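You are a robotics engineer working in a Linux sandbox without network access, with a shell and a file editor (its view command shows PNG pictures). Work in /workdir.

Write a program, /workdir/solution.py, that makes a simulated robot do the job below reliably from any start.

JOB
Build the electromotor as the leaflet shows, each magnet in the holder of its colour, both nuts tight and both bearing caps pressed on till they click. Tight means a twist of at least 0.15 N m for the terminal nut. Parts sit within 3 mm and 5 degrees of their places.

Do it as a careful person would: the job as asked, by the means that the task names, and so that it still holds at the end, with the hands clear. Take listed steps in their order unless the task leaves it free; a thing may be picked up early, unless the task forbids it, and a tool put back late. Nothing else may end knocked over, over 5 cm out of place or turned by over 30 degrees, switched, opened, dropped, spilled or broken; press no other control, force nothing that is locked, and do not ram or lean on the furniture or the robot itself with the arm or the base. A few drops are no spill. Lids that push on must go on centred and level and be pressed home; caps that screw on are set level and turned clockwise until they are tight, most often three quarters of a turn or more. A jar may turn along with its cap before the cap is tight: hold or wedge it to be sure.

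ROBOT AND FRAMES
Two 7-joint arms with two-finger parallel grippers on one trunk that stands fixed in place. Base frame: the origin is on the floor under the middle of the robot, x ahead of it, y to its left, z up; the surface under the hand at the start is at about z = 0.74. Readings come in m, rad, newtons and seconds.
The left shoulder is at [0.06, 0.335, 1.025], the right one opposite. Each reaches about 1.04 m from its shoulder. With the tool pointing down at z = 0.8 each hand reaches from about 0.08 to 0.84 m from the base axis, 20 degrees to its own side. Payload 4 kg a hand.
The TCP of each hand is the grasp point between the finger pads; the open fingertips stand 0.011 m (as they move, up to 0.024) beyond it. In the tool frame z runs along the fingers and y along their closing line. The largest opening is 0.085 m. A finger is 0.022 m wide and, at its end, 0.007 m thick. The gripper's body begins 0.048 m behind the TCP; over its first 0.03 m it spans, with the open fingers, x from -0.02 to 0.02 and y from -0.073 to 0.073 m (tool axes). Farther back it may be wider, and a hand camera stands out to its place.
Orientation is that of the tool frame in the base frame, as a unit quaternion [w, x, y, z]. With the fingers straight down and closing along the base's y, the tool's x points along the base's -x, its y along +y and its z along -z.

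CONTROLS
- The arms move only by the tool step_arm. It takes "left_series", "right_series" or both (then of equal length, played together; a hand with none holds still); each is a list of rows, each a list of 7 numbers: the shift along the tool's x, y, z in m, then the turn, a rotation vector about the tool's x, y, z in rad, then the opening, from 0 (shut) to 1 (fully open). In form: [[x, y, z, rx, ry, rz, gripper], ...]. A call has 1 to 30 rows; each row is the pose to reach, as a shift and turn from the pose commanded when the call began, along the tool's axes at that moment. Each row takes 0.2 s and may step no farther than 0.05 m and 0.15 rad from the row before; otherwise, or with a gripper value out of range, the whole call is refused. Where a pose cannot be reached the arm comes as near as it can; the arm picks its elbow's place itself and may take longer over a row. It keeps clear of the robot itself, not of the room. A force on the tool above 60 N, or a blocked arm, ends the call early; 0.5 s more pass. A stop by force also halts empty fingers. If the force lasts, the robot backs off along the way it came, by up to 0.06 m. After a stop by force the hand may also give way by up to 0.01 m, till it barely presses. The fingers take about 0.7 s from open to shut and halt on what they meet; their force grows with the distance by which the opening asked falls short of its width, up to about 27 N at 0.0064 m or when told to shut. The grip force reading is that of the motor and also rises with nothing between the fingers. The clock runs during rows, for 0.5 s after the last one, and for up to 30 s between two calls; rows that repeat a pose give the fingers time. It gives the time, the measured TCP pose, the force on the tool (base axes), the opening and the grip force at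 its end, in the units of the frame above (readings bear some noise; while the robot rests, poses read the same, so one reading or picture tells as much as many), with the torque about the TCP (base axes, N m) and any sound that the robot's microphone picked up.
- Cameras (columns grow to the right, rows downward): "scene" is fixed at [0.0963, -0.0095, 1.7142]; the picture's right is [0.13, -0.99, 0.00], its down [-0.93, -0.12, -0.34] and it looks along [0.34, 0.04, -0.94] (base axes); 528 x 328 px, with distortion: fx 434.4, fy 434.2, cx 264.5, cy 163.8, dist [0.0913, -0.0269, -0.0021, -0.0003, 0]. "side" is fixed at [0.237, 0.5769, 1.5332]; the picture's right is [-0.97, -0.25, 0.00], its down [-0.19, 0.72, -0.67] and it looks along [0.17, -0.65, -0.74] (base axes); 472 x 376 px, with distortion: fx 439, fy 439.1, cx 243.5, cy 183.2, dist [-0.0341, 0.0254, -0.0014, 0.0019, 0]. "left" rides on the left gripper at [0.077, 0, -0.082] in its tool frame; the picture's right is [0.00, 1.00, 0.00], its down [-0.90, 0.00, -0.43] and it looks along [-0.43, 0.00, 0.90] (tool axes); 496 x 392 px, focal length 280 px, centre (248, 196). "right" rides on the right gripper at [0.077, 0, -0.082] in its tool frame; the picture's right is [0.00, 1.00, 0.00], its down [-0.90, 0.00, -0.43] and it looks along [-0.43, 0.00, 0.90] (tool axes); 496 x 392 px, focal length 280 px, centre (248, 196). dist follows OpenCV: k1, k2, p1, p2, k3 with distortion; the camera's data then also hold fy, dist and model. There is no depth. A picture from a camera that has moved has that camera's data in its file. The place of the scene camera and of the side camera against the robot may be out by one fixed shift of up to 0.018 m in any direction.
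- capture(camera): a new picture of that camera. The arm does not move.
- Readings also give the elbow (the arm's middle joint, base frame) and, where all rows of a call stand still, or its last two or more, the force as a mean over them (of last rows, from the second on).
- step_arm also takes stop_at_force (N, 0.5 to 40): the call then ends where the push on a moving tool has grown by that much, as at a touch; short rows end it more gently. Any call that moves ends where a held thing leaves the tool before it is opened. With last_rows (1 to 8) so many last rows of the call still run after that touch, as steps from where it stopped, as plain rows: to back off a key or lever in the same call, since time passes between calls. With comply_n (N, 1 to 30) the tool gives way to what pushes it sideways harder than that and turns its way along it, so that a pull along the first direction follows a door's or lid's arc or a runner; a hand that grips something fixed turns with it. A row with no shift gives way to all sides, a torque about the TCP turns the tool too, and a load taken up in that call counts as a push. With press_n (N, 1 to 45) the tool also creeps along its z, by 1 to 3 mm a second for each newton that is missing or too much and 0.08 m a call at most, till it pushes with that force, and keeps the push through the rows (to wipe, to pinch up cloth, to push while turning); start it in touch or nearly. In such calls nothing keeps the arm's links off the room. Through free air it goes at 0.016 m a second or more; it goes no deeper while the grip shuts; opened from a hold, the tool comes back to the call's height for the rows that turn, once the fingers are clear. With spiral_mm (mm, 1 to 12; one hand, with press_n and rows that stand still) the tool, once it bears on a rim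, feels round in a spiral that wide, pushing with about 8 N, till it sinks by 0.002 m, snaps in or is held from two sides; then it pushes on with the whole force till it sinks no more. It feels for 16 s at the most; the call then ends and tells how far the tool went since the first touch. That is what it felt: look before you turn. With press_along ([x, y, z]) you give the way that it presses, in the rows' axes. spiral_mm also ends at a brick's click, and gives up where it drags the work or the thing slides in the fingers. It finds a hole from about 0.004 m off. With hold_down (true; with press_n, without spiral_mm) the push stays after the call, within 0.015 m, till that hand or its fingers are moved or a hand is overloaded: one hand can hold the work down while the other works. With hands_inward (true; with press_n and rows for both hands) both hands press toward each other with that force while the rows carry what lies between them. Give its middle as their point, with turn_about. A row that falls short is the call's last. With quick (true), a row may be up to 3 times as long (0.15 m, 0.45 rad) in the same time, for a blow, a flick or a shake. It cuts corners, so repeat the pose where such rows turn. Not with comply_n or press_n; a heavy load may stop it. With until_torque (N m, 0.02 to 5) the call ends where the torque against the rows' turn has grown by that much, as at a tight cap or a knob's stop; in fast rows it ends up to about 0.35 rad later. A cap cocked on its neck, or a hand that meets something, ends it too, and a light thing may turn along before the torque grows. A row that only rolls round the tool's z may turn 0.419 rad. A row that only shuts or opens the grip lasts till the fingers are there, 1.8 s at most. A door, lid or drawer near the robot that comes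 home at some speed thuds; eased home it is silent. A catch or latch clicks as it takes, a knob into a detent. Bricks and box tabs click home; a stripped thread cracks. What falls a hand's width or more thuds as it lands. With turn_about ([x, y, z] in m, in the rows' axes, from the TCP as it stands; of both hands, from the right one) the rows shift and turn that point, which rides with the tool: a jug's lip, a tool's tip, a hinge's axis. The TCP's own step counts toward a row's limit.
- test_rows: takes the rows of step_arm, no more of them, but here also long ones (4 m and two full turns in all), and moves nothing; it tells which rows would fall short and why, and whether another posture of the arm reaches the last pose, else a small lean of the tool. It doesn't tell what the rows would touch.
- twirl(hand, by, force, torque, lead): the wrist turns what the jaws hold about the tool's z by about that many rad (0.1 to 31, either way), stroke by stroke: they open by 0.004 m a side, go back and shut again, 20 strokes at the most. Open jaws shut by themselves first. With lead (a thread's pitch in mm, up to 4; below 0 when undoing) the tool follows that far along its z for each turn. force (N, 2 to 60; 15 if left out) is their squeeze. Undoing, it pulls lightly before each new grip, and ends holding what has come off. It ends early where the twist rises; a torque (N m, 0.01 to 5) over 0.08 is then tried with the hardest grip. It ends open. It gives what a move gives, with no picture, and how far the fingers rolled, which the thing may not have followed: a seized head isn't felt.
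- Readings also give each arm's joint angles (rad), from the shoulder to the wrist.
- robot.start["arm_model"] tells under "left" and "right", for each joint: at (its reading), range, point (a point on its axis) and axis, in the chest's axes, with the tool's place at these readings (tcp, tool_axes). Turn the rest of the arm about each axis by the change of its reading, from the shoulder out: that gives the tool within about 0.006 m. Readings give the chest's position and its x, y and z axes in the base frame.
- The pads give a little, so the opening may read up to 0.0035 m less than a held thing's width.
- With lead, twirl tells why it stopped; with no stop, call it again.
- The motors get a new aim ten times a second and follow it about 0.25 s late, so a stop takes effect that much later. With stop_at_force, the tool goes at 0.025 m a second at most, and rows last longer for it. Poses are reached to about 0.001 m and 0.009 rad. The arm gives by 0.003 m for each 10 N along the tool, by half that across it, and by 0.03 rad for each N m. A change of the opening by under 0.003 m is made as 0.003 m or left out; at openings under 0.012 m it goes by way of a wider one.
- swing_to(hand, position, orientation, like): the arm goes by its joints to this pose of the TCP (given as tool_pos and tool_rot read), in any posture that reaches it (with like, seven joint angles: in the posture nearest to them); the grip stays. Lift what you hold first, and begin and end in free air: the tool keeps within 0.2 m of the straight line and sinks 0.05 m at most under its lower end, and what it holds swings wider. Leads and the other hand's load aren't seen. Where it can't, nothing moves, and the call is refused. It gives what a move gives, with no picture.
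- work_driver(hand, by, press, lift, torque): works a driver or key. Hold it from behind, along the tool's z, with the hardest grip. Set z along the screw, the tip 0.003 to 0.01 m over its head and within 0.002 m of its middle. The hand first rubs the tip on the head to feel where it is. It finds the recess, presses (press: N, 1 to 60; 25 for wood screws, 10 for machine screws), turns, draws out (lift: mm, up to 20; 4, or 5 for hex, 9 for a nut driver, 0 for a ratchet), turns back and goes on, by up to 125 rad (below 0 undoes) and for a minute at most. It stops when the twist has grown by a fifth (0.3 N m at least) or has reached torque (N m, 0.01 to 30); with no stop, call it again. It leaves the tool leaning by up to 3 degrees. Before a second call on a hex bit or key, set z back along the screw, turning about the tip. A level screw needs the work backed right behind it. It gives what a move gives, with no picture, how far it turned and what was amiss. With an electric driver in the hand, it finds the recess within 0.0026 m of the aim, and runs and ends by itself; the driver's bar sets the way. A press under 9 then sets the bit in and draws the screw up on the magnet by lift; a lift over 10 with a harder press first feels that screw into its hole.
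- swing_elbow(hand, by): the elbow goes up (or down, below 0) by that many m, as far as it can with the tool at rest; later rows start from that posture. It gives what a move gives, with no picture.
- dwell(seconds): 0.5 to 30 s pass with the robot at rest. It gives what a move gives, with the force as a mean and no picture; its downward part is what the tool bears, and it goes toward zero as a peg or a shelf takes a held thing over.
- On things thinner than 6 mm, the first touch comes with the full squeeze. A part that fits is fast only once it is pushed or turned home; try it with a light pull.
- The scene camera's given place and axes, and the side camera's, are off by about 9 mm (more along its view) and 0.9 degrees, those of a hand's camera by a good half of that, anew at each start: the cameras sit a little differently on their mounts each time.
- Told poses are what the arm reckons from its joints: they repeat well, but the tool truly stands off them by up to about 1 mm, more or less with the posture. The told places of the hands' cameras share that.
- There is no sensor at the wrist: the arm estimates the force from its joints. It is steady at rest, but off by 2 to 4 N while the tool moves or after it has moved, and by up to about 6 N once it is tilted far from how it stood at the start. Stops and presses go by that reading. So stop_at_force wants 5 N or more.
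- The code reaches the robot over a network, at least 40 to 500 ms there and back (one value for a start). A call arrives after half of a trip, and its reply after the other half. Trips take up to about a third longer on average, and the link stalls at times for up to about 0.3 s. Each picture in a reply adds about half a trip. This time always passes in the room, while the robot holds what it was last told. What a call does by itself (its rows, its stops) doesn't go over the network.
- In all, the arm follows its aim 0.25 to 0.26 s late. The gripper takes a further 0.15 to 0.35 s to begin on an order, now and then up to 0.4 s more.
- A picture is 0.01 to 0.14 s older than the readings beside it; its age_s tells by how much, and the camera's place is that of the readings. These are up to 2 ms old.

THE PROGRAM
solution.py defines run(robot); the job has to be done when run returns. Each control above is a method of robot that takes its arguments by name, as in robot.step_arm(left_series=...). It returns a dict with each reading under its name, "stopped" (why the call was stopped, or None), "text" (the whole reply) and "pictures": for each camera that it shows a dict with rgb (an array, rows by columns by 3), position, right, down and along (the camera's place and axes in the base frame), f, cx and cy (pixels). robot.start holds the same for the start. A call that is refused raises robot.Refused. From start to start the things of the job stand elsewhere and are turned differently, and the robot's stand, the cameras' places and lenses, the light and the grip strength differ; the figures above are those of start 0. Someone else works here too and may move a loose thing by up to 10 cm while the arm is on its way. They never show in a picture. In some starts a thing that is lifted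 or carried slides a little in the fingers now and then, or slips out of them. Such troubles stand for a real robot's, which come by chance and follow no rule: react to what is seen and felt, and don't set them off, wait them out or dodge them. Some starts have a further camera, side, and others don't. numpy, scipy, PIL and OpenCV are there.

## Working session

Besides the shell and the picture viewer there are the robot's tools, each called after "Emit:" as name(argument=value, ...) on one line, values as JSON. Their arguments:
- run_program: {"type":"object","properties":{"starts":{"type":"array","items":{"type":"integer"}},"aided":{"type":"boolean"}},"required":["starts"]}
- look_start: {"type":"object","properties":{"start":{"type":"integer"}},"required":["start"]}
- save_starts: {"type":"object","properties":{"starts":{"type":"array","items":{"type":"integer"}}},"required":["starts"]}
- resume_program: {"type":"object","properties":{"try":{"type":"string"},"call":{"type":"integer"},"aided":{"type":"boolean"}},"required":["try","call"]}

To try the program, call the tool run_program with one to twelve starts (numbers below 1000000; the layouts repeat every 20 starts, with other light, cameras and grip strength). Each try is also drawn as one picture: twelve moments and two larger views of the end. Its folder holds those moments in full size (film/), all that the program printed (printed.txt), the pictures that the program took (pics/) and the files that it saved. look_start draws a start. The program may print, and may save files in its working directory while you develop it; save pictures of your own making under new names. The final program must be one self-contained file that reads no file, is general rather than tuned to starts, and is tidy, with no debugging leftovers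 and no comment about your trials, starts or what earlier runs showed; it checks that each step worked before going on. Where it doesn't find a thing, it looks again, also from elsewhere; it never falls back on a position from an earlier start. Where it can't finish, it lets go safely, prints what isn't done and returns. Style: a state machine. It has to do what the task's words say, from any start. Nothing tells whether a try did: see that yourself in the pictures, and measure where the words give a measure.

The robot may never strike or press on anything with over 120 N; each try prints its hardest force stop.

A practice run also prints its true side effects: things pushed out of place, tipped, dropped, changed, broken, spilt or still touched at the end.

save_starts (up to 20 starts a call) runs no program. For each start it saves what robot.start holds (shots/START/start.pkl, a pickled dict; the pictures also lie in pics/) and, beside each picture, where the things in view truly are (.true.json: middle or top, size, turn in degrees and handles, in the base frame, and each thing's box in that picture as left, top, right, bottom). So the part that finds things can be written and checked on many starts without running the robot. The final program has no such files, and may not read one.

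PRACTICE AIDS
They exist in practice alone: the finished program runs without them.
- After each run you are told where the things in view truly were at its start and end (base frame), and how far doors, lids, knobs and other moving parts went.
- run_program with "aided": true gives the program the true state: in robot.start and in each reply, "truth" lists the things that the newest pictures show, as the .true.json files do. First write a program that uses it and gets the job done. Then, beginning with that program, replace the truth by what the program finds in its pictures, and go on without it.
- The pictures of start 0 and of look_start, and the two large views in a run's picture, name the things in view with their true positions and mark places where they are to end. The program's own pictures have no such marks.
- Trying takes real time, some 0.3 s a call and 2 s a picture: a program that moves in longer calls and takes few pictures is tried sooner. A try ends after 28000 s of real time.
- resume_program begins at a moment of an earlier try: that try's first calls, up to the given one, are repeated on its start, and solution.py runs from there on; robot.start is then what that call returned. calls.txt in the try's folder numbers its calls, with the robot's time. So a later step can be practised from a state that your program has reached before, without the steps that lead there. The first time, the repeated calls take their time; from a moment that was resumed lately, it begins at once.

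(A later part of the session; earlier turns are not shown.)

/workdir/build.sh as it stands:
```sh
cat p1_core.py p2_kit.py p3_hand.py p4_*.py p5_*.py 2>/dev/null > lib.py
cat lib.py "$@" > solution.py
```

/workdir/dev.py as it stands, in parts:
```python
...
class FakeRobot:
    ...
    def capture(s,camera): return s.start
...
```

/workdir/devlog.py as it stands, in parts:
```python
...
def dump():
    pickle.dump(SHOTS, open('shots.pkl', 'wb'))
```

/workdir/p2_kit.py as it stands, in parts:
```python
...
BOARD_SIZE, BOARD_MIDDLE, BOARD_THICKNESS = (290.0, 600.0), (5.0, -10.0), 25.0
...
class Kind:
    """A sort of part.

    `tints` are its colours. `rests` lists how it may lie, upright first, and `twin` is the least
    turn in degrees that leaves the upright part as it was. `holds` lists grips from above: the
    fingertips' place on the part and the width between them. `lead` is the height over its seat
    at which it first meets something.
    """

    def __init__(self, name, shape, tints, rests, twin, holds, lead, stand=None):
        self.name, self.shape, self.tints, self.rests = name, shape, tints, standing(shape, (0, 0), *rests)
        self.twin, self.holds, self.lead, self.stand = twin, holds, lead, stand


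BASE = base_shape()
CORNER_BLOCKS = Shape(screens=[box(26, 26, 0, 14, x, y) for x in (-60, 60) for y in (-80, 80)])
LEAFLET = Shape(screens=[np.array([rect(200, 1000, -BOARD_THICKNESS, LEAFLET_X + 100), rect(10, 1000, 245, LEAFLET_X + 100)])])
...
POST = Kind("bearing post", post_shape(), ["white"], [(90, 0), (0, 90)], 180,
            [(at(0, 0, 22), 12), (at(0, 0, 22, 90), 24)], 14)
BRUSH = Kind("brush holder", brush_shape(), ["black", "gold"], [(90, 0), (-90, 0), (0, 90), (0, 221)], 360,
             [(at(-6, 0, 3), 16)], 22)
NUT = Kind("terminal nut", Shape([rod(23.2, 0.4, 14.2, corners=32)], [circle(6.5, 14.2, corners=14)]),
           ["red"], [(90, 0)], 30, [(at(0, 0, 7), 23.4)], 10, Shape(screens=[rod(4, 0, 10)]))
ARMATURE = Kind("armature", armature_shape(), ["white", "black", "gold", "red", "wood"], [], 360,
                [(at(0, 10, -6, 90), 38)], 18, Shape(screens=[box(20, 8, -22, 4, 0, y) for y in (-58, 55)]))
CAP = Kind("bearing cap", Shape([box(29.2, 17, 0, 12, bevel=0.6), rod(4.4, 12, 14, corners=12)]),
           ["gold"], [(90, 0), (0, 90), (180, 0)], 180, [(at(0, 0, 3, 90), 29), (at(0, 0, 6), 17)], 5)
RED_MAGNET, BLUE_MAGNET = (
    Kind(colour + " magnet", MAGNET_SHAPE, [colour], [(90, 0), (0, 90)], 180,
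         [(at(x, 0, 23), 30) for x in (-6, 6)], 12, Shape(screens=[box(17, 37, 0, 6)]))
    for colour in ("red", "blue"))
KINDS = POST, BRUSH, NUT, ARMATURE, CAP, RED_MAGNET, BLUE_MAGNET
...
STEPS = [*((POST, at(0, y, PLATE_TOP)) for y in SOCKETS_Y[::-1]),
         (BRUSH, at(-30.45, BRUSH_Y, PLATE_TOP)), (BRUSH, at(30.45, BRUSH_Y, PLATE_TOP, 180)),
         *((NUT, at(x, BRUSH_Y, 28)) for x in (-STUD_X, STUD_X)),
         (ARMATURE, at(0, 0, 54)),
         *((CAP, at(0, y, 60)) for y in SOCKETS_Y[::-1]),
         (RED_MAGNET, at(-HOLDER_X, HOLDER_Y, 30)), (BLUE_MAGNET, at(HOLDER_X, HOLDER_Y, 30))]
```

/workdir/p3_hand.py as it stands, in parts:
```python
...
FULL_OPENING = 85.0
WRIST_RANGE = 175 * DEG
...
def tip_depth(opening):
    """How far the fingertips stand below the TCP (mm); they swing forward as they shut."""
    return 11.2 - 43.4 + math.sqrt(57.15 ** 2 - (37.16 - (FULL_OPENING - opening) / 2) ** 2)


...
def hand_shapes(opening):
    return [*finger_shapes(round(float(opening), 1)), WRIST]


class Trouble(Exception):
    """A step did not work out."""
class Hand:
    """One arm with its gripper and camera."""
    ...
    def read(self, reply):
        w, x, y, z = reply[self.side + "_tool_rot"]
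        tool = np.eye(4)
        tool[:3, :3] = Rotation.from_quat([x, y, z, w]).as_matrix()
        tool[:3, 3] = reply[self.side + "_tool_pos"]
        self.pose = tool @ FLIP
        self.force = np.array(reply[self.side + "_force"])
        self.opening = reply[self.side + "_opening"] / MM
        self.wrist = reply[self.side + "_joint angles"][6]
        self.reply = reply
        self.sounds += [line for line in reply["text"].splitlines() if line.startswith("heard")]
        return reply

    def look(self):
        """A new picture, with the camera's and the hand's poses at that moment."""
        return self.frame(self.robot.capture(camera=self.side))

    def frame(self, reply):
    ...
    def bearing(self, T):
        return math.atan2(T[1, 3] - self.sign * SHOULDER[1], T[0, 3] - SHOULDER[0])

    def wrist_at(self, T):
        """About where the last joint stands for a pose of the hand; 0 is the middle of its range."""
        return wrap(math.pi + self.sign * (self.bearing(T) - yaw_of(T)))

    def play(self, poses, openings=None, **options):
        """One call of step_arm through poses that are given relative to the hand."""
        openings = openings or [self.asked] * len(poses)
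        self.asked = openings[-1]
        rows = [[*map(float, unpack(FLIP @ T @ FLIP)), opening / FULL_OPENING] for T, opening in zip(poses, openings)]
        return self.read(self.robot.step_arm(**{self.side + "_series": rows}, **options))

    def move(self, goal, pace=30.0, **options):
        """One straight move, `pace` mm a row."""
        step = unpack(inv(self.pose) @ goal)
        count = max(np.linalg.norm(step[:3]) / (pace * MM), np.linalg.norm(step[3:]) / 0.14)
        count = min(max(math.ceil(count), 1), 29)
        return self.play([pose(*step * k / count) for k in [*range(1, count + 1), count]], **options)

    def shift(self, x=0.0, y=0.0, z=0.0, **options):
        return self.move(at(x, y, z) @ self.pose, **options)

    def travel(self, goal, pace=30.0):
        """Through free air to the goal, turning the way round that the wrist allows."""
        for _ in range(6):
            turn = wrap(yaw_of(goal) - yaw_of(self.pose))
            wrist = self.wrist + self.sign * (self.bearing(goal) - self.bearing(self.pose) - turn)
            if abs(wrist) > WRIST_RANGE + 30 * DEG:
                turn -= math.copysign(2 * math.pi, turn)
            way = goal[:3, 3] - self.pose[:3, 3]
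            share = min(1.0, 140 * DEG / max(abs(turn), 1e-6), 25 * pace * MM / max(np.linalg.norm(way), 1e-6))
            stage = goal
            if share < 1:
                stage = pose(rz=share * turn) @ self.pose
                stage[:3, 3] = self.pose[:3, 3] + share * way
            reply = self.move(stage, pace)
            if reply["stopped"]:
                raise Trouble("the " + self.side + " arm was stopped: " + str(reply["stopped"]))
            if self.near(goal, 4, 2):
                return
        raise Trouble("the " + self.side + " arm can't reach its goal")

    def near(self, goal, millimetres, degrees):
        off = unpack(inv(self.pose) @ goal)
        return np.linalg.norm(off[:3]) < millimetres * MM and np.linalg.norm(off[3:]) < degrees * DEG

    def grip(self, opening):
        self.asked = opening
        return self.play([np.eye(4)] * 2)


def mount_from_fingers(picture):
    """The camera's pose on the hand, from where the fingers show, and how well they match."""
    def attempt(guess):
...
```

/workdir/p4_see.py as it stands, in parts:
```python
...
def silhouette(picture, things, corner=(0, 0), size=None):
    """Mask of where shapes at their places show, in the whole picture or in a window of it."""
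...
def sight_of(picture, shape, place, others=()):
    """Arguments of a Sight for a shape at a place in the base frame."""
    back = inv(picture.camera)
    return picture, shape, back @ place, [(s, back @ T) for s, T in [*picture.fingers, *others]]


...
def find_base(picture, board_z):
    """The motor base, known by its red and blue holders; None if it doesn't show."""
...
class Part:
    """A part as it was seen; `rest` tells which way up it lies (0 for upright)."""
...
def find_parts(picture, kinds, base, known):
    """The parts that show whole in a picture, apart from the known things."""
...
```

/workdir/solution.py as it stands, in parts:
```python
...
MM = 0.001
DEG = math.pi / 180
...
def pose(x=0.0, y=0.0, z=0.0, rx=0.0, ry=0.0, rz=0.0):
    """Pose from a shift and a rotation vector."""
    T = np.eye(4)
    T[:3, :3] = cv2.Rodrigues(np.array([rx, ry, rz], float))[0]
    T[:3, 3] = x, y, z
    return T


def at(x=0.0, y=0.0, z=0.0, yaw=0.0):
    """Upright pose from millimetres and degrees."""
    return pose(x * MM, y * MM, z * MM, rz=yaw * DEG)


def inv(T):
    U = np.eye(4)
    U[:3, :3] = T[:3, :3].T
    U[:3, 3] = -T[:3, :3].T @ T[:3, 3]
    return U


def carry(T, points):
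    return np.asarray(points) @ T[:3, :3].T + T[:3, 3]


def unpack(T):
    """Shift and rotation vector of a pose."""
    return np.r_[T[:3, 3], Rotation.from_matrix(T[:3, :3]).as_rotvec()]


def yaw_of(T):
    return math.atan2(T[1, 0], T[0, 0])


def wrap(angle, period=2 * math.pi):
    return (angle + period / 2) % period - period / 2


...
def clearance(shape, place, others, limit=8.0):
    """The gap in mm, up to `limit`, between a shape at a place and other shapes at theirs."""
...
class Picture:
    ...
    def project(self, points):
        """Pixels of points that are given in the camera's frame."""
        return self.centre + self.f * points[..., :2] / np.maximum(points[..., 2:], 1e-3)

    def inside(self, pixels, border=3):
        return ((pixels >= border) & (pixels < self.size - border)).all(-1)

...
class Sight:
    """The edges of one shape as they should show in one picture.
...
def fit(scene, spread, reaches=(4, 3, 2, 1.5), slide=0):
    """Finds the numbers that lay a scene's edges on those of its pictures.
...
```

```bash
cd /workdir && python3 - <<'EOF'
s=open('p3_hand.py').read()
old=s[s.index('    def move(self, goal'):s.index('    def shift(')]
new='''    def move(self, *goals, pace=30.0, **options):
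        """One call, straight from goal to goal at `pace` mm a row."""
        rows, start = [], np.eye(4)
        for goal in goals:
            step = unpack(inv(self.pose @ start) @ goal)
            count = max(np.linalg.norm(step[:3]) / (pace * MM), np.linalg.norm(step[3:]) / 0.14)
            count = min(max(math.ceil(count), 1), 29 // len(goals))
            rows += [start @ pose(*step * k / count) for k in range(1, count + 1)]
            start = rows[-1]
        return self.play(rows + rows[-1:], **options)

'''
s=s.replace(old,new)
old=s[s.index('    def travel('):s.index('    def near(')]
new='''    def travel(self, goal, pace=30.0):
        """Through free air to the goal, turning the way round that the wrist allows."""
        for _ in range(6):
            turn = wrap(yaw_of(goal) - yaw_of(self.pose))
            wrist = self.wrist + self.sign * (self.bearing(goal) - self.bearing(self.pose) - turn)
            if abs(wrist) > WRIST_RANGE + 30 * DEG:
                turn -= math.copysign(2 * math.pi, turn)
            way = goal[:3, 3] - self.pose[:3, 3]
            share = min(1.0, 140 * DEG / max(abs(turn), 1e-6), 25 * pace * MM / max(np.linalg.norm(way), 1e-6))
            stage = goal
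            if share < 1:
                stage = pose(rz=share * turn) @ self.pose
                stage[:3, 3] = self.pose[:3, 3] + share * way
            reply = self.move(stage, pace=pace)
            if reply["stopped"]:
                raise Trouble("the " + self.side + " arm was stopped: " + str(reply["stopped"]))
            if self.near(goal, 4, 2):
                return
        raise Trouble("the " + self.side + " arm can't reach its goal")

'''
s=s.replace(old,new)
s=s.replace('''        return self.play([np.eye(4)] * 2)
''','''        return self.play([np.eye(4)] * 2)

    def press(self, force, rows=8, **options):
        return self.play([np.eye(4)] * rows, press_n=force, **options)
''')
s=s.replace('''        self.sounds += [line for line in reply["text"].splitlines() if line.startswith("heard")]
        return reply
''','''        return self.listen(reply)

    def listen(self, reply):
        self.sounds += [line for line in reply["text"].splitlines() if line.startswith("heard")]
        return reply
''').replace('self.frame(self.robot.capture(camera=self.side))','self.frame(self.listen(self.robot.capture(camera=self.side)))')
open('p3_hand.py','w').write(s)
s=open('p2_kit.py').read()
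s=s.replace('''    at which it first meets something.
''','''    at which it first meets something, and `push` the force in newtons that seats it.
''').replace('twin, holds, lead, stand=None):','twin, holds, lead, push, stand=None):').replace('self.twin, self.holds, self.lead, self.stand = twin, holds, lead, stand','self.twin, self.holds, self.lead, self.push, self.stand = twin, holds, lead, push, stand')
s=s.replace('(at(0, 0, 22, 90), 24)], 14)','(at(0, 0, 22, 90), 24)], 14, 12)').replace('16)], 22)','16)], 22, 10)').replace('23.4)], 10, Shape','23.4)], 10, 5, Shape').replace('38)], 18, Shape','38)], 18, 12, Shape').replace('17)], 5)','17)], 5, 10)').replace('(-6, 6)], 12, Shape','(-6, 6)], 12, 10, Shape')
open('p2_kit.py','w').write(s)
EOF
cat > p5_job.py <<'EOF'


# ---------------------------------------------------------------- the job

TABLE_Z = 0.74
CRUISE = 88.0
PITCH = 0.8
NUT_RISE = 5.6
TRIES = 6


class Job:
    """The state machine: each state is a method that returns the next one."""

    def __init__(self, robot):
        self.robot = robot
        self.hands = Hand(robot, "left"), Hand(robot, "right")
        self.hand = self.hands[0]
        self.base = None
        self.todo, self.done = list(STEPS), []
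        self.loose, self.stands = [], []
        self.part = self.hold = self.width = self.seat = self.held = None
        self.pictures = []
        self.tries = 0

    def run(self):
        state = self.locate
        while state:
            try:
                state = state()
            except Trouble as trouble:
                print("trouble:", trouble)
                state = self.recover

    # ------------------------------------------------------------ what is known

    @property
    def kind(self):
        return self.todo[0][0]

    def built(self):
        """The base and what has been fitted to it."""
        return [(BASE, self.base), (CORNER_BLOCKS, self.base),
                *((kind.shape, self.base @ seat) for kind, seat in self.done)]

    def obstacles(self):
        return [*self.built(), (LEAFLET, self.base), *self.stands,
                *(part.solid for part in self.loose if part is not self.part)]

    def note_parts(self, picture):
        """Brings the list of loose parts up to date with a picture; returns those that it shows."""
        kinds = [kind for kind in KINDS if any(kind is step[0] for step in self.todo)]
        seen = find_parts(picture, kinds, self.base, self.built())
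        hidden = silhouette(picture, picture.fingers)

        def out_of_sight(part):
            pixels = picture.project(carry(inv(picture.camera) @ part.place, part.kind.shape.cloud))
            return not picture.inside(pixels).all() or hidden[tuple(pixels.astype(int).T[::-1])].mean() > 0.1

        self.loose = seen + [old for old in self.loose if out_of_sight(old)
                             and all(np.linalg.norm(old.middle - new.middle) > 10 * MM for new in seen)]
        return seen

    def hand_for(self, point):
        return self.hands[0 if point[1] > self.base[1, 3] else 1]

    def height(self):
        """How far the held part stands above its seat, in mm."""
        return (inv(self.base @ self.seat) @ self.hand.pose @ self.held)[2, 3] / MM

    # ------------------------------------------------------------ moving about

    def lookout(self, hand):
        return self.base @ at(25, hand.sign * 270, 220, 180)

    def fly(self, goal):
        """Up to where nothing is in the way, across, and down to the goal."""
        hand = self.hand

        def raised(T):
            things = [(shape, T) for shape in hand_shapes(hand.opening)]
            if self.held is not None:
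                things.append((self.kind.shape, T @ self.held))
            lowest = min(carry(place, shape.cloud)[:, 2].min() for shape, place in things)
            return pose(z=max(0, self.base[2, 3] + CRUISE * MM - lowest)) @ T

        for stage in raised(hand.pose), raised(goal), goal:
            if not hand.near(stage, 3, 1.5):
                hand.travel(stage)

    def park(self):
        self.hand.asked = min(self.hand.opening, FULL_OPENING)
        self.fly(self.lookout(self.hand))
        self.hand.grip(FULL_OPENING)

    def use(self, hand):
        """Works on with this hand; the other one waits at its lookout."""
        if hand is not self.hand:
            self.park()
            self.hand = hand

    # ------------------------------------------------------------ states: getting ready

    def locate(self):
        """Finds the base in the first pictures, or from other places over the table."""
        spots = [None] + [(x, y) for x in (450, 330) for y in (130, 330)]
        for spot in spots:
            for hand in self.hands:
                if spot:
                    hand.travel(at(spot[0], hand.sign * spot[1], 1080, 90 * hand.sign))
                picture = hand.look()
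                if not spot:
                    hand.mount = mount_from_fingers(picture)[0]
                    picture.camera = picture.hand @ hand.mount
                if self.base is None:
                    self.base = find_base(picture, TABLE_Z + BOARD_THICKNESS * MM)
            if self.base is not None:
                return self.calibrate
        return self.finish

    def calibrate(self):
        """Learns how each camera sits on its hand, and looks over both halves of the board."""
        for hand in self.hands:
            hand.travel(pose(z=max(0, hand.pose[2, 3] - self.lookout(hand)[2, 3])) @ self.lookout(hand))
        for hand in self.hands[::-1]:
            self.hand = hand
            pictures = []
            for yaw, height in (180, 190), (180, 105), (90, 105), (90, 190):
                self.fly(self.base @ at(0, 0, height, hand.sign * yaw) @ at(77 - 0.36 * (height + 57)))
                pictures.append(hand.look())
            hand.mount, self.base = mount_from_base(pictures, self.base)
            self.park()
            for part in self.note_parts(hand.look()):
                if part.kind.stand and not part.rest:
                    self.stands.append((part.kind.stand, part.place))
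        return self.choose

    # ------------------------------------------------------------ states: fetching a part

    def choose(self):
        """Picks a part for the next step."""
        if not self.todo:
            return self.inspect
        parts = [part for part in self.loose if part.kind is self.kind]
        if not parts:
            return self.search
        self.part = max(parts, key=lambda part: min(part.score, 0.5) - np.linalg.norm(part.middle - self.base[:3, 3]) / 10)
        self.use(self.hand_for(self.part.middle))
        return self.approach

    def search(self):
        """Looks over the board from one place after another till a part for the step shows."""
        hands = sorted(self.hands, key=lambda hand: hand is not self.hand)
        for x, y, z, yaw in (25, 270, 220, 180), (0, 100, 200, 180), (-40, 200, 220, 90), (-100, 250, 260, 180):
            for hand in hands:
                self.use(hand)
                hand.asked = FULL_OPENING
                self.fly(self.base @ at(x, hand.sign * y, z, hand.sign * yaw))
                if any(part.kind is self.kind for part in self.note_parts(hand.look())):
                    return self.choose
        return self.finish

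    def plan(self):
        """Chooses the hold and the way round that leave the hand most room, here and at the seat."""
        hand, kind, obstacles = self.hand, self.kind, self.obstacles()

        def room(T, opening):
            wrist = abs(hand.wrist_at(T))
            gap = min(clearance(shape, T, obstacles, 5) for shape in hand_shapes(opening))
            return gap - (wrist / WRIST_RANGE) ** 2 - 20 * (wrist > WRIST_RANGE - 10 * DEG)

        options = []
        for rank, (tips, width) in enumerate(kind.holds):
            for turn in range(0, 360, min(kind.twin, 180)):
                hold = tips @ at(0, 0, tip_depth(width), turn)
                seats = [self.todo[0][1] @ at(yaw=yaw) for yaw in range(0, 360, kind.twin)]
                there, seat = max(((room(self.base @ seat @ hold, width + 7), seat) for seat in seats),
                                  key=lambda option: option[0])
                for slack in 16, 8:
                    here = room(self.part.place @ hold, width + slack)
                    options.append((here + there + slack / 8 - rank / 2, hold, width, seat, width + slack))
        _, self.hold, self.width, self.seat, hand.asked = max(options, key=lambda option: option[0])

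    def approach(self):
        """Hovers over the part and sees that it is still there."""
        hand = self.hand
        for _ in range(3):
            self.plan()
            goal = self.part.place @ self.hold
            goal[2, 3] = self.base[2, 3] + (CRUISE + tip_depth(self.width)) * MM
            if self.pictures and hand.near(goal, 8, 10):
                return self.grasp
            self.fly(goal)
            self.pictures = [hand.look()]
            parts = [part for part in self.note_parts(self.pictures[0]) if part.kind is self.kind]
            if not parts:
                self.loose = [part for part in self.loose if part is not self.part]
                raise Trouble("the " + self.kind.name + " is not where it was")
            self.part = min(parts, key=lambda part: np.linalg.norm(part.middle - self.part.middle))
            if self.part.rest:
                raise Trouble("the " + self.kind.name + " lies on its side")
        raise Trouble("the " + self.kind.name + " doesn't stay in its place")

    def grasp(self):
        """Lowers the open fingers round the part, looks once more, and shuts them."""
        hand, shape, place = self.hand, self.kind.shape, self.part.place
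        goal = place @ self.hold
        hand.move(at(z=(hand.pose[2, 3] - goal[2, 3]) / MM - 15) @ goal)
        if hand.move(goal, stop_at_force=8)["stopped"]:
            raise Trouble("the fingers met something beside the " + self.kind.name)
        self.pictures.append(hand.look())
        place, _ = refine(self.pictures, shape, place, (1, 1, 1, 0, 0, 2))
        if Sight(*sight_of(self.pictures[-1], shape, place)).support() < 0.35:
            raise Trouble("the " + self.kind.name + " is not between the fingers")
        if not hand.near(place @ self.hold, 1.5, 3):
            hand.move(place @ self.hold, stop_at_force=8)
        hand.grip(0)
        if abs(hand.opening - self.width) > 3:
            raise Trouble("the fingers did not get hold of the " + self.kind.name)
        picture = hand.look()
        place, _ = refine([picture], shape, place, (1, 1, 0, 0, 0, 2))
        self.held = inv(picture.hand) @ place
        self.loose.remove(self.part)
        return self.align

    # ------------------------------------------------------------ states: fitting it

    def align(self):
        """Brings the part over its seat and measures both, as it may have slid in the fingers."""
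        hand, shape = self.hand, self.kind.shape
        for _ in range(4):
            self.fly(at(z=self.kind.lead + 8) @ self.base @ self.seat @ inv(self.held))
            if hand.opening < self.width - 4:
                raise Trouble("the " + self.kind.name + " slipped out")
            picture = hand.look()
            before = picture.hand @ self.held
            place, support = refine([picture], shape, before, (4, 0.5, 4, 1, 8, 1), (), (6, 4, 3, 2, 1.5), 0, picture.hand)
            if np.linalg.norm(carry(place, shape.middle) - carry(before, shape.middle)) < 2 * MM:
                place, support = refine([picture], shape, before, (1, 0.5, 0, 1, 2, 1), axes=picture.hand)
            self.held = inv(picture.hand) @ place
            self.base, base_support = refine([picture], BASE, self.base, (2, 2, 2, 0, 0, 1), [(shape, place), *self.built()[2:]])
            if min(support, base_support) < 0.35:
                raise Trouble("can't make out the " + self.kind.name + " over its seat")
            if hand.near(at(z=self.kind.lead + 8) @ self.base @ self.seat @ inv(self.held), 3, 2):
                return self.insert
        raise Trouble("can't line the " + self.kind.name + " up with its seat")

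    def insert(self):
        """Lowers the part till it bears, and pushes it home."""
        hand, kind = self.hand, self.kind
        goal = self.base @ self.seat @ inv(self.held)
        home = 2 + NUT_RISE * (kind is NUT) + 1.5 * (kind is CAP)
        hand.move(at(z=kind.lead + 3) @ goal, at(z=-3) @ goal, pace=3, stop_at_force=6)
        hand.press(kind.push)
        if self.height() > home:
            hand.press(kind.push + 4, spiral_mm=2)
        if self.height() > home:
            raise Trouble("the " + kind.name + " does not go into its seat")
        return {NUT: self.screw, CAP: self.click}.get(kind, self.release)

    def screw(self):
        """Runs the nut down in half turns, taking a new grip after each, till it resists."""
        hand = self.hand
        turns = (self.height() + 1.5) / PITCH
        while turns > 0:
            stroke = min(max(90 - hand.sign * hand.wrist / DEG, 10), 200)
            rows = math.ceil(stroke / 23)
            start = hand.wrist
            hand.play([at(0, 0, -PITCH * stroke / 360 * k / rows, -stroke * k / rows) for k in range(1, rows + 1)],
                      until_torque=0.22)
            turns -= max(abs(hand.wrist - start) / (2 * math.pi), 0.1)
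            if hand.reply["stopped"] and self.height() < 1.5:
                break
            back = 90 + hand.sign * hand.wrist / DEG
            rows = math.ceil(back / 23)
            hand.play([at(yaw=back * k / rows) for k in [*range(rows + 1), rows]], [self.width + 5] * (rows + 1) + [self.width - 8])
        return self.tighten

    def tighten(self):
        """Twists the nut to well above the torque that counts as tight."""
        hand = self.hand
        for torque in 0.25, 0.25, 0.25, 0.2, 0.2, 0.18:
            hand.grip(self.width + 5)
            hand.travel(self.base @ self.todo[0][1] @ at(0, 0, self.hold[2, 3] / MM, 200), pace=10)
            reply = hand.read(self.robot.twirl(hand=hand.side, by=0.8, lead=PITCH, torque=torque, force=25))
            hand.asked = hand.opening
            if "rose to the torque" in str(reply["stopped"]):
                return self.release
        raise Trouble("the nut does not get tight")

    def click(self):
        """Presses the cap on till it clicks."""
        hand = self.hand
        hand.sounds.clear()
        for force in 22, 30, 40:
            hand.press(force)
            if any("snap" in sound or "click" in sound for sound in hand.sounds):
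                hand.press(4, rows=5)
                return self.release
        raise Trouble("the cap does not click")

    def release(self):
        """Lets go, rises, and sees that the part sits in its place."""
        hand, kind = self.hand, self.kind
        hand.grip(max(self.width + 7, min(hand.opening, FULL_OPENING)))
        self.held = None
        hand.shift(z=45)
        picture = hand.look()
        seated = self.base @ self.seat
        self.base, _ = refine([picture], BASE, self.base, (2, 2, 2, 0, 0, 1), [(kind.shape, seated), *self.built()[2:]])
        place, support = refine([picture], kind.shape, self.base @ self.seat, (1, 1, 2, 2, 2, 2), self.built())
        off = unpack(inv(self.base @ self.seat) @ place)
        print("placed", kind.name, off * U, support)
        if support < 0.4 or np.linalg.norm(off[:3]) > 2.5 * MM or np.linalg.norm(off[3:5]) > 4 * DEG:
            raise Trouble("the " + kind.name + " does not sit in its place")
        self.done.append(self.todo.pop(0))
        self.pictures, self.tries = [], 0
        return self.choose

    # ------------------------------------------------------------ states: trouble, and the end

    def recover(self):
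        hand = self.hand
        self.pictures = []
        self.tries += 1
        if self.tries > TRIES:
            return self.finish
        if self.held is not None and hand.asked < self.width and hand.opening > self.width - 4:
            hand.shift(z=max(0, self.kind.lead + 8 - self.height()))
            return self.align
        if self.held is not None or hand.asked < self.width:
            hand.grip(self.width + 7)
        self.held = None
        return self.choose

    def inspect(self):
        return self.finish

    def finish(self):
        if self.base is not None:
            self.park()
        for kind, _ in self.todo:
            print("not done:", kind.name)


def run(robot):
    Job(robot).run()
EOF
cat >> p4_see.py <<'EOF'


def mount_from_base(pictures, base):
    """The camera's pose on the hand and the base's place, from views of the base from several sides."""
    first = pictures[0]
    mount = inv(first.hand) @ first.camera
    base = refine(pictures[1:2], BASE, base, (5, 5, 5, 0, 0, 3), reaches=(8, 6, 4, 3, 2), slide=10)[0]

    def scene(v):
        for picture in pictures:
            picture.camera = picture.hand @ mount @ pose(*v[:6])
        fingers = inv(mount @ pose(*v[:6])) @ pose(0, 0, 0, *v[12:])
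        return [*(sight_of(picture, BASE, base @ pose(*v[6:12])) for picture in pictures),
                *((first, finger, fingers) for finger, _ in first.fingers)]

    v = fit(scene, [0.003] * 3 + [0.01] * 3 + [0.003] * 5 + [0.02] + [0.003] * 3, (6, 5, 4, 3, 2, 1.5))
    return mount @ pose(*v[:6]), base @ pose(*v[6:12])
EOF
cat > devrun.py <<'EOF'

# ======== dev only
import pickle, sys, time, traceback
np.set_printoptions(precision=2, suppress=True, linewidth=200)
U = np.array([1e3, 1e3, 1e3, 57.3, 57.3, 57.3])
SHOTS = []; STATES = {}; LOG = open('log.txt', 'w'); _print = print
def log(*a): _print(*a, file=LOG, flush=True)
def print(*a, **k):
    log(*a)
    if not str(a[0]).startswith(('placed', ' ')): _print(*a)
class Spy:
    def __init__(s, robot):
        s._r = robot; s.start = robot.start; s.Refused = robot.Refused; s.n = 0; s.last = robot.start; s.t = robot.start.get('t', 0)
    def __getattr__(s, name):
        f = getattr(s._r, name)
        def call(**kw):
            r = f(**kw); s.n += 1; s.last = r; s.t = r.get('t', s.t)
            extra = [l for l in r['text'].split('\n') if not l.startswith(('t:', 'left_', 'right_', 'chest', 'left joints', 'right joints'))]
            if name != 'capture' and (extra or r.get('stopped')):
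                log(f'   [{s.n} {name} t={s.t}]', ' | '.join(extra)[:300])
            return r
        return call
_look = Hand.look
def look(self):
    p = _look(self); r = self.reply
    SHOTS.append(dict(n=self.robot.n, side=self.side, data=self.robot.last['pictures'][self.side], reply={k: v for k, v in r.items() if k not in ('pictures', 'truth', 'arm_model')}, mount=self.mount, truth=self.robot.last.get('truth'), job=snapshot()))
    log(f'   [{self.robot.n} shot {len(SHOTS)-1}]')
    return p
Hand.look = look
_refine = refine
def refine(pictures, shape, place, spread, others=(), reaches=(4, 3, 2, 1.5), slide=0, axes=None):
    out = _refine(pictures, shape, place, spread, others, reaches, slide, axes)
    who = sys._getframe(1).f_code.co_name
    if who not in ('match_blob', 'find_base'):
        log(f'     refine {who} {"base" if shape is BASE else "part"} moved', unpack(inv(place) @ out[0]) * U, round(out[1], 2))
    return out
_press = Hand.press
def press(self, force, rows=8, **o):
    r = _press(self, force, rows, **o)
    if JOB.held is not None and JOB.seat is not None: log(f'     press {force} {o}', unpack(inv(JOB.base @ JOB.seat) @ self.pose @ JOB.held) * U, 'F', self.force, 'open', self.opening)
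    return r
Hand.press = press
def enc(v):
    if isinstance(v, Kind): return ('K', KINDS.index(v))
    if isinstance(v, Shape): return ('S', [k.stand for k in KINDS].index(v))
    if isinstance(v, Part): return ('P', id(v), KINDS.index(v.kind), v.place, v.rest, v.score)
    if isinstance(v, Hand): return ('H', v.side)
    if isinstance(v, list): return ('L', [enc(x) for x in v])
    if isinstance(v, tuple): return ('T', [enc(x) for x in v])
    if isinstance(v, Picture): return ('V', None)
    return ('V', v)
def dec(e, job, memo):
    k = e[0]
    if k == 'K': return KINDS[e[1]]
    if k == 'S': return KINDS[e[1]].stand
    if k == 'P': return memo.setdefault(e[1], Part(KINDS[e[2]], *e[3:]))
    if k == 'H': return job.hands[e[1] == 'right']
    if k == 'L': return [dec(x, job, memo) for x in e[1]]
    if k == 'T': return tuple(dec(x, job, memo) for x in e[1])
    return e[1]
def snapshot():
    return dict(job={k: enc(v) for k, v in vars(JOB).items() if k not in ('robot', 'hands', 'pictures') and not callable(v)},
                hands=[dict(mount=h.mount, asked=h.asked, offsets=list(h.offsets[-9:])) for h in JOB.hands])
def restore(job, snap):
    memo = {}
    for k, e in snap['job'].items(): setattr(job, k, dec(e, job, memo))
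    for h, d in zip(job.hands, snap['hands']): vars(h).update(d)
def traced(name):
    f = getattr(Job, name)
    def state(self):
        STATES[self.robot.n] = (name, snapshot())
        h = self.hand
        log(f'{name} call {self.robot.n} t={self.robot.t} {self.todo[0][0].name if self.todo else ""} {h.side}',
            '' if self.base is None else (unpack(inv(self.base) @ h.pose) * U).round(1), f'open {h.opening:.1f} wrist {h.wrist/DEG:.0f}')
        if HOOK: 
            other = HOOK(self, name)
            if other: return other
        return f(self)
    state.__name__ = name
    setattr(Job, name, state)
for _n in 'locate calibrate choose search approach grasp align insert screw tighten click release recover inspect finish upend set_down thumb reseat'.split():
    if hasattr(Job, _n): traced(_n)
HOOK = None; RESUME = None
def run(robot):
    global JOB
    t0 = time.time()
    try:
        JOB = Job(Spy(robot))
        if RESUME:
            name, snap = pickle.loads(RESUME); restore(JOB, snap); JOB.locate = getattr(JOB, name)
        JOB.run()
    except Exception: print(traceback.format_exc())
    _print('robot time', JOB.robot.t, 'real', round(time.time() - t0), 'calls', JOB.robot.n)
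    pickle.dump(SHOTS, open('shots.pkl', 'wb')); pickle.dump(STATES, open('states.pkl', 'wb'))
EOF
sh build.sh devrun.py && python3 -c "import ast;ast.parse(open('solution.py').read())" && cat runs/013_start0/calls.txt | head -8
```

```text
1 4.5 s step_arm
2 6.8 s step_arm
3 10.3 s step_arm
4 11.7 s dwell
5 12.1 s capture
6 14.2 s step_arm
7 15.6 s dwell
8 16.0 s capture
```

Emit:
run_program(starts=[0,1], aided=true)

```text
start 0: the simulator could not run this start; take another

start 1: the program ran to its end; ended at 235 s after 148 calls; force stops 0; side effects: none; picture: runs/015_start1/film.png
truly, at the start (base frame, m): bearing post middle [0.39, 0.17, 0.789], turned -90.0 degrees; bearing post middle [0.39, 0.105, 0.789], turned -90.0 degrees; wound armature middle [0.56, -0.273, 0.787], turned 0.0 degrees; red magnet block middle [0.54, 0.175, 0.785], turned -90.0 degrees; blue magnet block middle [0.54, 0.1, 0.785], turned -90.0 degrees; brush holder middle [0.444, -0.215, 0.79], turned -90.0 degrees; brush holder middle [0.444, -0.27, 0.79], turned -90.0 degrees; bearing cap middle [0.46, 0.17, 0.772], turned -90.0 degrees; bearing cap middle [0.46, 0.105, 0.772], turned -90.0 degrees; terminal nut middle [0.38, -0.33, 0.772], turned -90.0 degrees; terminal nut middle [0.445, -0.33, 0.772], turned -90.0 degrees; motor base middle [0.47, -0.065, 0.786], turned -90.0 degrees; electromotor board middle [0.475, -0.075, 0.765], turned -90.0 degrees
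truly, at the end (base frame, m): bearing post middle [0.39, 0.17, 0.789], turned -90.0 degrees; bearing post middle [0.39, 0.105, 0.789], turned -90.0 degrees; wound armature middle [0.56, -0.273, 0.787], turned 0.0 degrees; red magnet block middle [0.54, 0.175, 0.785], turned -90.0 degrees; blue magnet block middle [0.54, 0.1, 0.785], turned -90.0 degrees; brush holder middle [0.444, -0.215, 0.79], turned -90.0 degrees; brush holder middle [0.444, -0.27, 0.79], turned -90.0 degrees; bearing cap middle [0.46, 0.17, 0.772], turned -90.0 degrees; bearing cap middle [0.46, 0.105, 0.772], turned -90.0 degrees; terminal nut middle [0.38, -0.33, 0.772], turned -90.0 degrees; terminal nut middle [0.445, -0.33, 0.772], turned -90.0 degrees; motor base middle [0.47, -0.065, 0.786], turned -90.0 degrees; electromotor board middle [0.475, -0.075, 0.765], turned -90.0 degrees; electromotor leaflet middle [0.793, -0.076, 0.873], turned -105.0 degrees
trouble: the bearing post is not where it was
trouble: the bearing post is not where it was
trouble: the bearing post is not where it was
trouble: the bearing post is not where it was
trouble: the bearing post is not where it was
trouble: the bearing post is not where it was
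trouble: the bearing post is not where it was
not done: bearing post
not done: bearing post
not done: brush holder
not done: brush holder
not done: terminal nut
not done: terminal nut
not done: armature
not done: bearing cap
not done: bearing cap
not done: red magnet
not done: blue magnet
robot time 234.7 real 108 calls 148
```

```bash
cd /workdir && ls runs runs/015_start1 && head -60 runs/015_start1/log.txt; cat sv.py
```

```text
runs:
002_start0
003_start0
004_start0
005_start0
006_start0
007_start0
008_start0
009_start0
010_start0
011_start0
012_start0
013_start0
014_start0
015_start0
015_start1

runs/015_start1:
calls.txt
film
film.png
log.txt
pics
printed.txt
shots.pkl
solution.py
states.pkl
locate call 0 t=0.0 bearing post left  open 85.1 wrist 145
   [1 shot 0]
   [2 shot 1]
calibrate call 2 t=0.0 bearing post left [-29.1 203.1 310.6  -0.1  -0.   -0. ] open 85.1 wrist 145
   [8 shot 2]
   [10 shot 3]
   [12 shot 4]
   [14 shot 5]
     refine mount_from_base base moved [ 2.49  0.56 -0.13  0.    0.    0.  ] 0.94
   [17 shot 6]
   [19 shot 7]
   [21 shot 8]
   [23 shot 9]
   [25 shot 10]
     refine mount_from_base base moved [ 0.14 -0.26 -0.02 -0.   -0.   -0.19] 0.94
   [28 shot 11]
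choose call 28 t=45.5 bearing post left [  24.6  270.6  218.6    0.    -0.2 -179.9] open 85.1 wrist -17
search call 28 t=45.5 bearing post left [  24.6  270.6  218.6    0.    -0.2 -179.9] open 85.1 wrist -17
   [29 shot 12]
   [31 shot 13]
   [34 shot 14]
   [38 shot 15]
   [42 shot 16]
choose call 42 t=65.9 bearing post left [-40.3 200.4 219.8   0.1   0.1  90. ] open 85.1 wrist 54
approach call 42 t=65.9 bearing post left [-40.3 200.4 219.8   0.1   0.1  90. ] open 85.1 wrist 54
   [44 shot 17]
trouble: the bearing post is not where it was
recover call 44 t=70.3 bearing post left [-80.  169.7 113.1   0.1  -0.2 178.9] open 28.3 wrist -35
choose call 44 t=70.3 bearing post left [-80.  169.7 113.1   0.1  -0.2 178.9] open 28.3 wrist -35
search call 44 t=70.3 bearing post left [-80.  169.7 113.1   0.1  -0.2 178.9] open 28.3 wrist -35
   [46 shot 18]
   [48 shot 19]
   [51 shot 20]
   [55 shot 21]
   [59 shot 22]
choose call 59 t=92.6 bearing post left [-40.5 199.8 220.1  -0.1   0.1  89.9] open 85.1 wrist 54
approach call 59 t=92.6 bearing post left [-40.5 199.8 220.1  -0.1   0.1  89.9] open 85.1 wrist 54
   [61 shot 23]
trouble: the bearing post is not where it was
recover call 61 t=97.0 bearing post left [-78.9 170.2 113.1   0.4   0.  179.1] open 28.3 wrist -34
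choose call 61 t=97.0 bearing post left [-78.9 170.2 113.1   0.4   0.  179.1] open 28.3 wrist -34
search call 61 t=97.0 bearing post left [-78.9 170.2 113.1   0.4   0.  179.1] open 28.3 wrist -34
   [63 shot 24]
   [65 shot 25]
   [68 shot 26]
   [72 shot 27]
   [76 shot 28]
choose call 76 t=119.4 bearing post left [-39.9 199.7 220.8  -0.1   0.3  90. ] open 85.1 wrist 56
approach call 76 t=119.4 bearing post left [-39.9 199.7 220.8  -0.1   0.3  90. ] open 85.1 wrist 56
   [78 shot 29]
trouble: the bearing post is not where it was
recover call 78 t=123.7 bearing post left [-80.  170.9 113.3   0.4   0.1 178.9] open 28.3 wrist -33
choose call 78 t=123.7 bearing post left [-80.  170.9 113.3   0.4   0.1 178.9] open 28.3 wrist -33
search call 78 t=123.7 bearing post left [-80.  170.9 113.3   0.4   0.1 178.9] open 28.3 wrist -33
   [80 shot 30]
   [82 shot 31]
   [85 shot 32]
   [89 shot 33]
   [93 shot 34]
choose call 93 t=146.0 bearing post left [-40.2 200.6 220.2   0.    0.   90. ] open 85.1 wrist 56
# sheet of program pictures: python3 sv.py run i0 i1 [crop x0 y0 x1 y1] 
import sys,pickle,cv2,numpy as np
S=pickle.load(open(f'runs/{sys.argv[1]}/shots.pkl','rb'))
idx=eval(sys.argv[2]); crop=[int(a) for a in sys.argv[3:7]] or [0,0,496,392]
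nc=int(sys.argv[7]) if len(sys.argv)>7 else 3
ims=[]
for i in idx:
    im=S[i]['data']['rgb'][crop[1]:crop[3],crop[0]:crop[2],::-1]; sc=1800/nc/im.shape[1]
    im=cv2.resize((255*(im/255.)**0.8).astype(np.uint8),None,fx=sc,fy=sc,interpolation=cv2.INTER_CUBIC)
    cv2.putText(im,f"{i} call {S[i]['n']}",(5,22),0,0.7,(0,255,255),2); ims.append(im)
while len(ims)%nc: ims.append(ims[0]*0)
cv2.imwrite('v/a.png',np.vstack([np.hstack(ims[i:i+nc]) for i in range(0,len(ims),nc)])); print(len(S))
```

View /workdir/runs/015_start1/film.png

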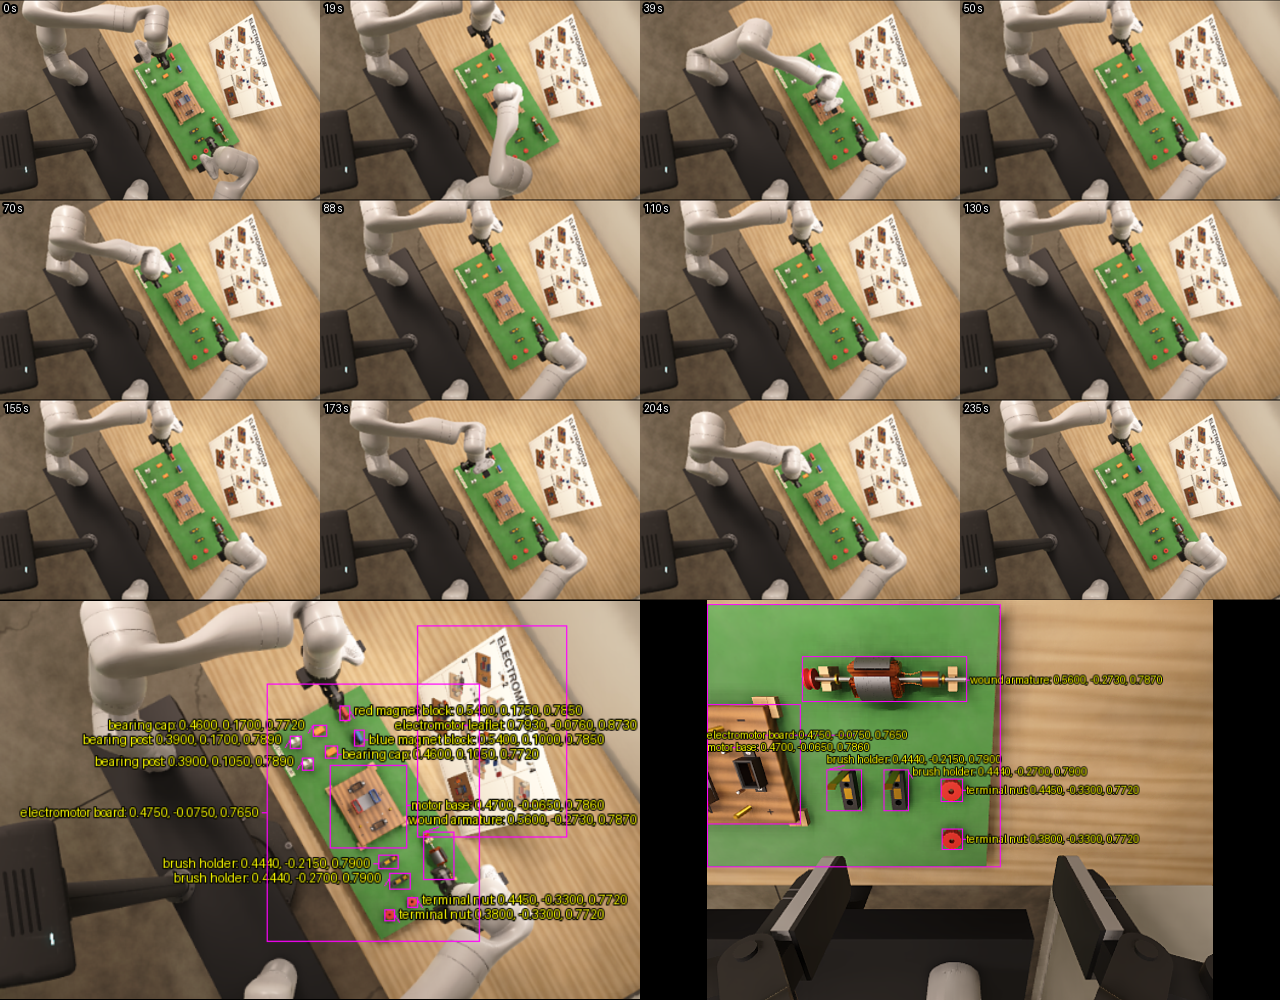

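```bash
cd /workdir && ls -la --time-style=full-iso runs/015_start0 runs/015_start1 | head -40; find runs/015_start0 -type f | wc -l; tail -30 runs/015_start0/log.txt; tail -5 runs/015_start0/calls.txt; df -h . | tail -1; free -m
```

```text
runs/015_start0:
total 18704
drwxr-xr-x  4 agent agent     4096 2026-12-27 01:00:58.502513541 +0000 .
drwxr-xr-x 17 agent agent     4096 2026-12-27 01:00:57.710513507 +0000 ..
drwxr-xr-x  2 agent agent  3833856 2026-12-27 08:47:38.211694522 +0000 .link
-rw-r--r--  1 agent agent 14776633 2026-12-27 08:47:38.175694520 +0000 log.txt
drwxr-xr-x  2 agent agent     4096 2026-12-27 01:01:57.051798930 +0000 pics
-rw-r--r--  1 agent agent   454805 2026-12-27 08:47:37.283694483 +0000 printed.txt
-rw-r--r--  1 agent agent    55518 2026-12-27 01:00:57.718988182 +0000 solution.py

runs/015_start1:
total 32772
drwxr-xr-x  4 agent agent     4096 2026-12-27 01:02:53.022518371 +0000 .
drwxr-xr-x 17 agent agent     4096 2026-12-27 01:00:57.710513507 +0000 ..
-rw-r--r--  1 agent agent     2879 1970-01-01 00:00:00.000000000 +0000 calls.txt
drwxr-xr-x  2 agent agent     4096 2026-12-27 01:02:53.006518370 +0000 film
-rw-r--r--  1 agent agent  1610286 1970-01-01 00:00:00.000000000 +0000 film.png
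-rw-r--r--  1 agent agent     5340 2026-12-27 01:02:46.295563352 +0000 log.txt
drwxr-xr-x  2 agent agent     4096 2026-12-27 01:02:44.821224257 +0000 pics
-rw-r--r--  1 agent agent      602 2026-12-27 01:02:46.295563352 +0000 printed.txt
-rw-r--r--  1 agent agent 31811434 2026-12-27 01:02:46.318518088 +0000 shots.pkl
-rw-r--r--  1 agent agent    55518 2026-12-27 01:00:57.657173118 +0000 solution.py
-rw-r--r--  1 agent agent    40056 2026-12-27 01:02:46.322518089 +0000 states.pkl
127082
finish call 63482 t=69785.5 bearing post left [-301.3  239.2  150.8  -55.1  -67.3  111.2] open 28.1 wrist -115
   [63483 step_arm t=69786.6] left hand out of reach, approached as far as the arm can: row 1 (row 1: the arm would meet the robot's body; short by 0.028 m and 0.122 rad) | stops so far: 1
   [63484 step_arm t=69787.7] left hand out of reach, approached as far as the arm can: row 1 (row 1: the arm would meet the robot's body; short by 0.028 m and 0.122 rad) | stops so far: 1
   [63485 step_arm t=69788.8] left hand out of reach, approached as far as the arm can: row 1 (row 1: the arm would meet the robot's body; short by 0.028 m and 0.122 rad) | stops so far: 1
   [63486 step_arm t=69789.9] left hand out of reach, approached as far as the arm can: row 1 (row 1: the arm would meet the robot's body; short by 0.028 m and 0.122 rad) | stops so far: 1
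   [63487 step_arm t=69790.9] left hand out of reach, approached as far as the arm can: row 1 (row 1: the arm would meet the robot's body; short by 0.028 m and 0.122 rad) | stops so far: 1
   [63488 step_arm t=69792.1] left hand out of reach, approached as far as the arm can: row 1 (row 1: the arm would meet the robot's body; short by 0.028 m and 0.122 rad) | stops so far: 1
trouble: the left arm can't reach its goal
recover call 63488 t=69792.1 bearing post left [-301.3  239.2  150.8  -55.1  -67.3  111.2] open 28.1 wrist -115
finish call 63488 t=69792.1 bearing post left [-301.3  239.2  150.8  -55.1  -67.3  111.2] open 28.1 wrist -115
   [63489 step_arm t=69793.2] left hand out of reach, approached as far as the arm can: row 1 (row 1: the arm would meet the robot's body; short by 0.028 m and 0.122 rad) | stops so far: 1
   [63490 step_arm t=69794.3] left hand out of reach, approached as far as the arm can: row 1 (row 1: the arm would meet the robot's body; short by 0.028 m and 0.122 rad) | stops so far: 1
   [63491 step_arm t=69795.4] left hand out of reach, approached as far as the arm can: row 1 (row 1: the arm would meet the robot's body; short by 0.028 m and 0.122 rad) | stops so far: 1
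   [63492 step_arm t=69796.5] left hand out of reach, approached as far as the arm can: row 1 (row 1: the arm would meet the robot's body; short by 0.028 m and 0.122 rad) | stops so far: 1
   [63493 step_arm t=69797.6] left hand out of reach, approached as far as the arm can: row 1 (row 1: the arm would meet the robot's body; short by 0.028 m and 0.122 rad) | stops so far: 1
   [63494 step_arm t=69798.7] left hand out of reach, approached as far as the arm can: row 1 (row 1: the arm would meet the robot's body; short by 0.028 m and 0.122 rad) | stops so far: 1
trouble: the left arm can't reach its goal
recover call 63494 t=69798.7 bearing post left [-301.3  239.2  150.8  -55.1  -67.3  111.2] open 28.1 wrist -115
finish call 63494 t=69798.7 bearing post left [-301.3  239.2  150.8  -55.1  -67.3  111.2] open 28.1 wrist -115
   [63495 step_arm t=69799.8] left hand out of reach, approached as far as the arm can: row 1 (row 1: the arm would meet the robot's body; short by 0.028 m and 0.122 rad) | stops so far: 1
   [63496 step_arm t=69800.9] left hand out of reach, approached as far as the arm can: row 1 (row 1: the arm would meet the robot's body; short by 0.028 m and 0.122 rad) | stops so far: 1
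   [63497 step_arm t=69802.0] left hand out of reach, approached as far as the arm can: row 1 (row 1: the arm would meet the robot's body; short by 0.028 m and 0.122 rad) | stops so far: 1
   [63498 step_arm t=69803.1] left hand out of reach, approached as far as the arm can: row 1 (row 1: the arm would meet the robot's body; short by 0.028 m and 0.122 rad) | stops so far: 1
   [63499 step_arm t=69804.2] left hand out of reach, approached as far as the arm can: row 1 (row 1: the arm would meet the robot's body; short by 0.028 m and 0.122 rad) | stops so far: 1
   [63500 step_arm t=69805.3] left hand out of reach, approached as far as the arm can: row 1 (row 1: the arm would meet the robot's body; short by 0.028 m and 0.122 rad) | stops so far: 1
trouble: the left arm can't reach its goal
recover call 63500 t=69805.3 bearing post left [-301.3  239.2  150.8  -55.1  -67.3  111.2] open 28.1 wrist -115
finish call 63500 t=69805.3 bearing post left [-301.3  239.2  150.8  -55.1  -67.3  111.2] open 28.1 wrist -115
   [63501 step_arm t=69806.4] left hand out of reach, approached as far as the arm can: row 1 (row 1: the arm would meet the robot's body; short by 0.028 m and 0.122 rad) | stops so far: 1
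   [63502 step_arm t=69807.4] left hand out of reach, approached as far as the arm can: row 1 (row 1: the arm would meet the robot's body; short by 0.028 m and 0.122 rad) | stops so far: 1
/dev/vda        252G  2.2G   79G   3% /
               total        used        free      shared  buff/cache   available
Mem:            3984         380        3571          13         299        3603
Swap:              0           0           0tail: cannot open 'runs/015_start0/calls.txt' for reading: No such file or directory
```

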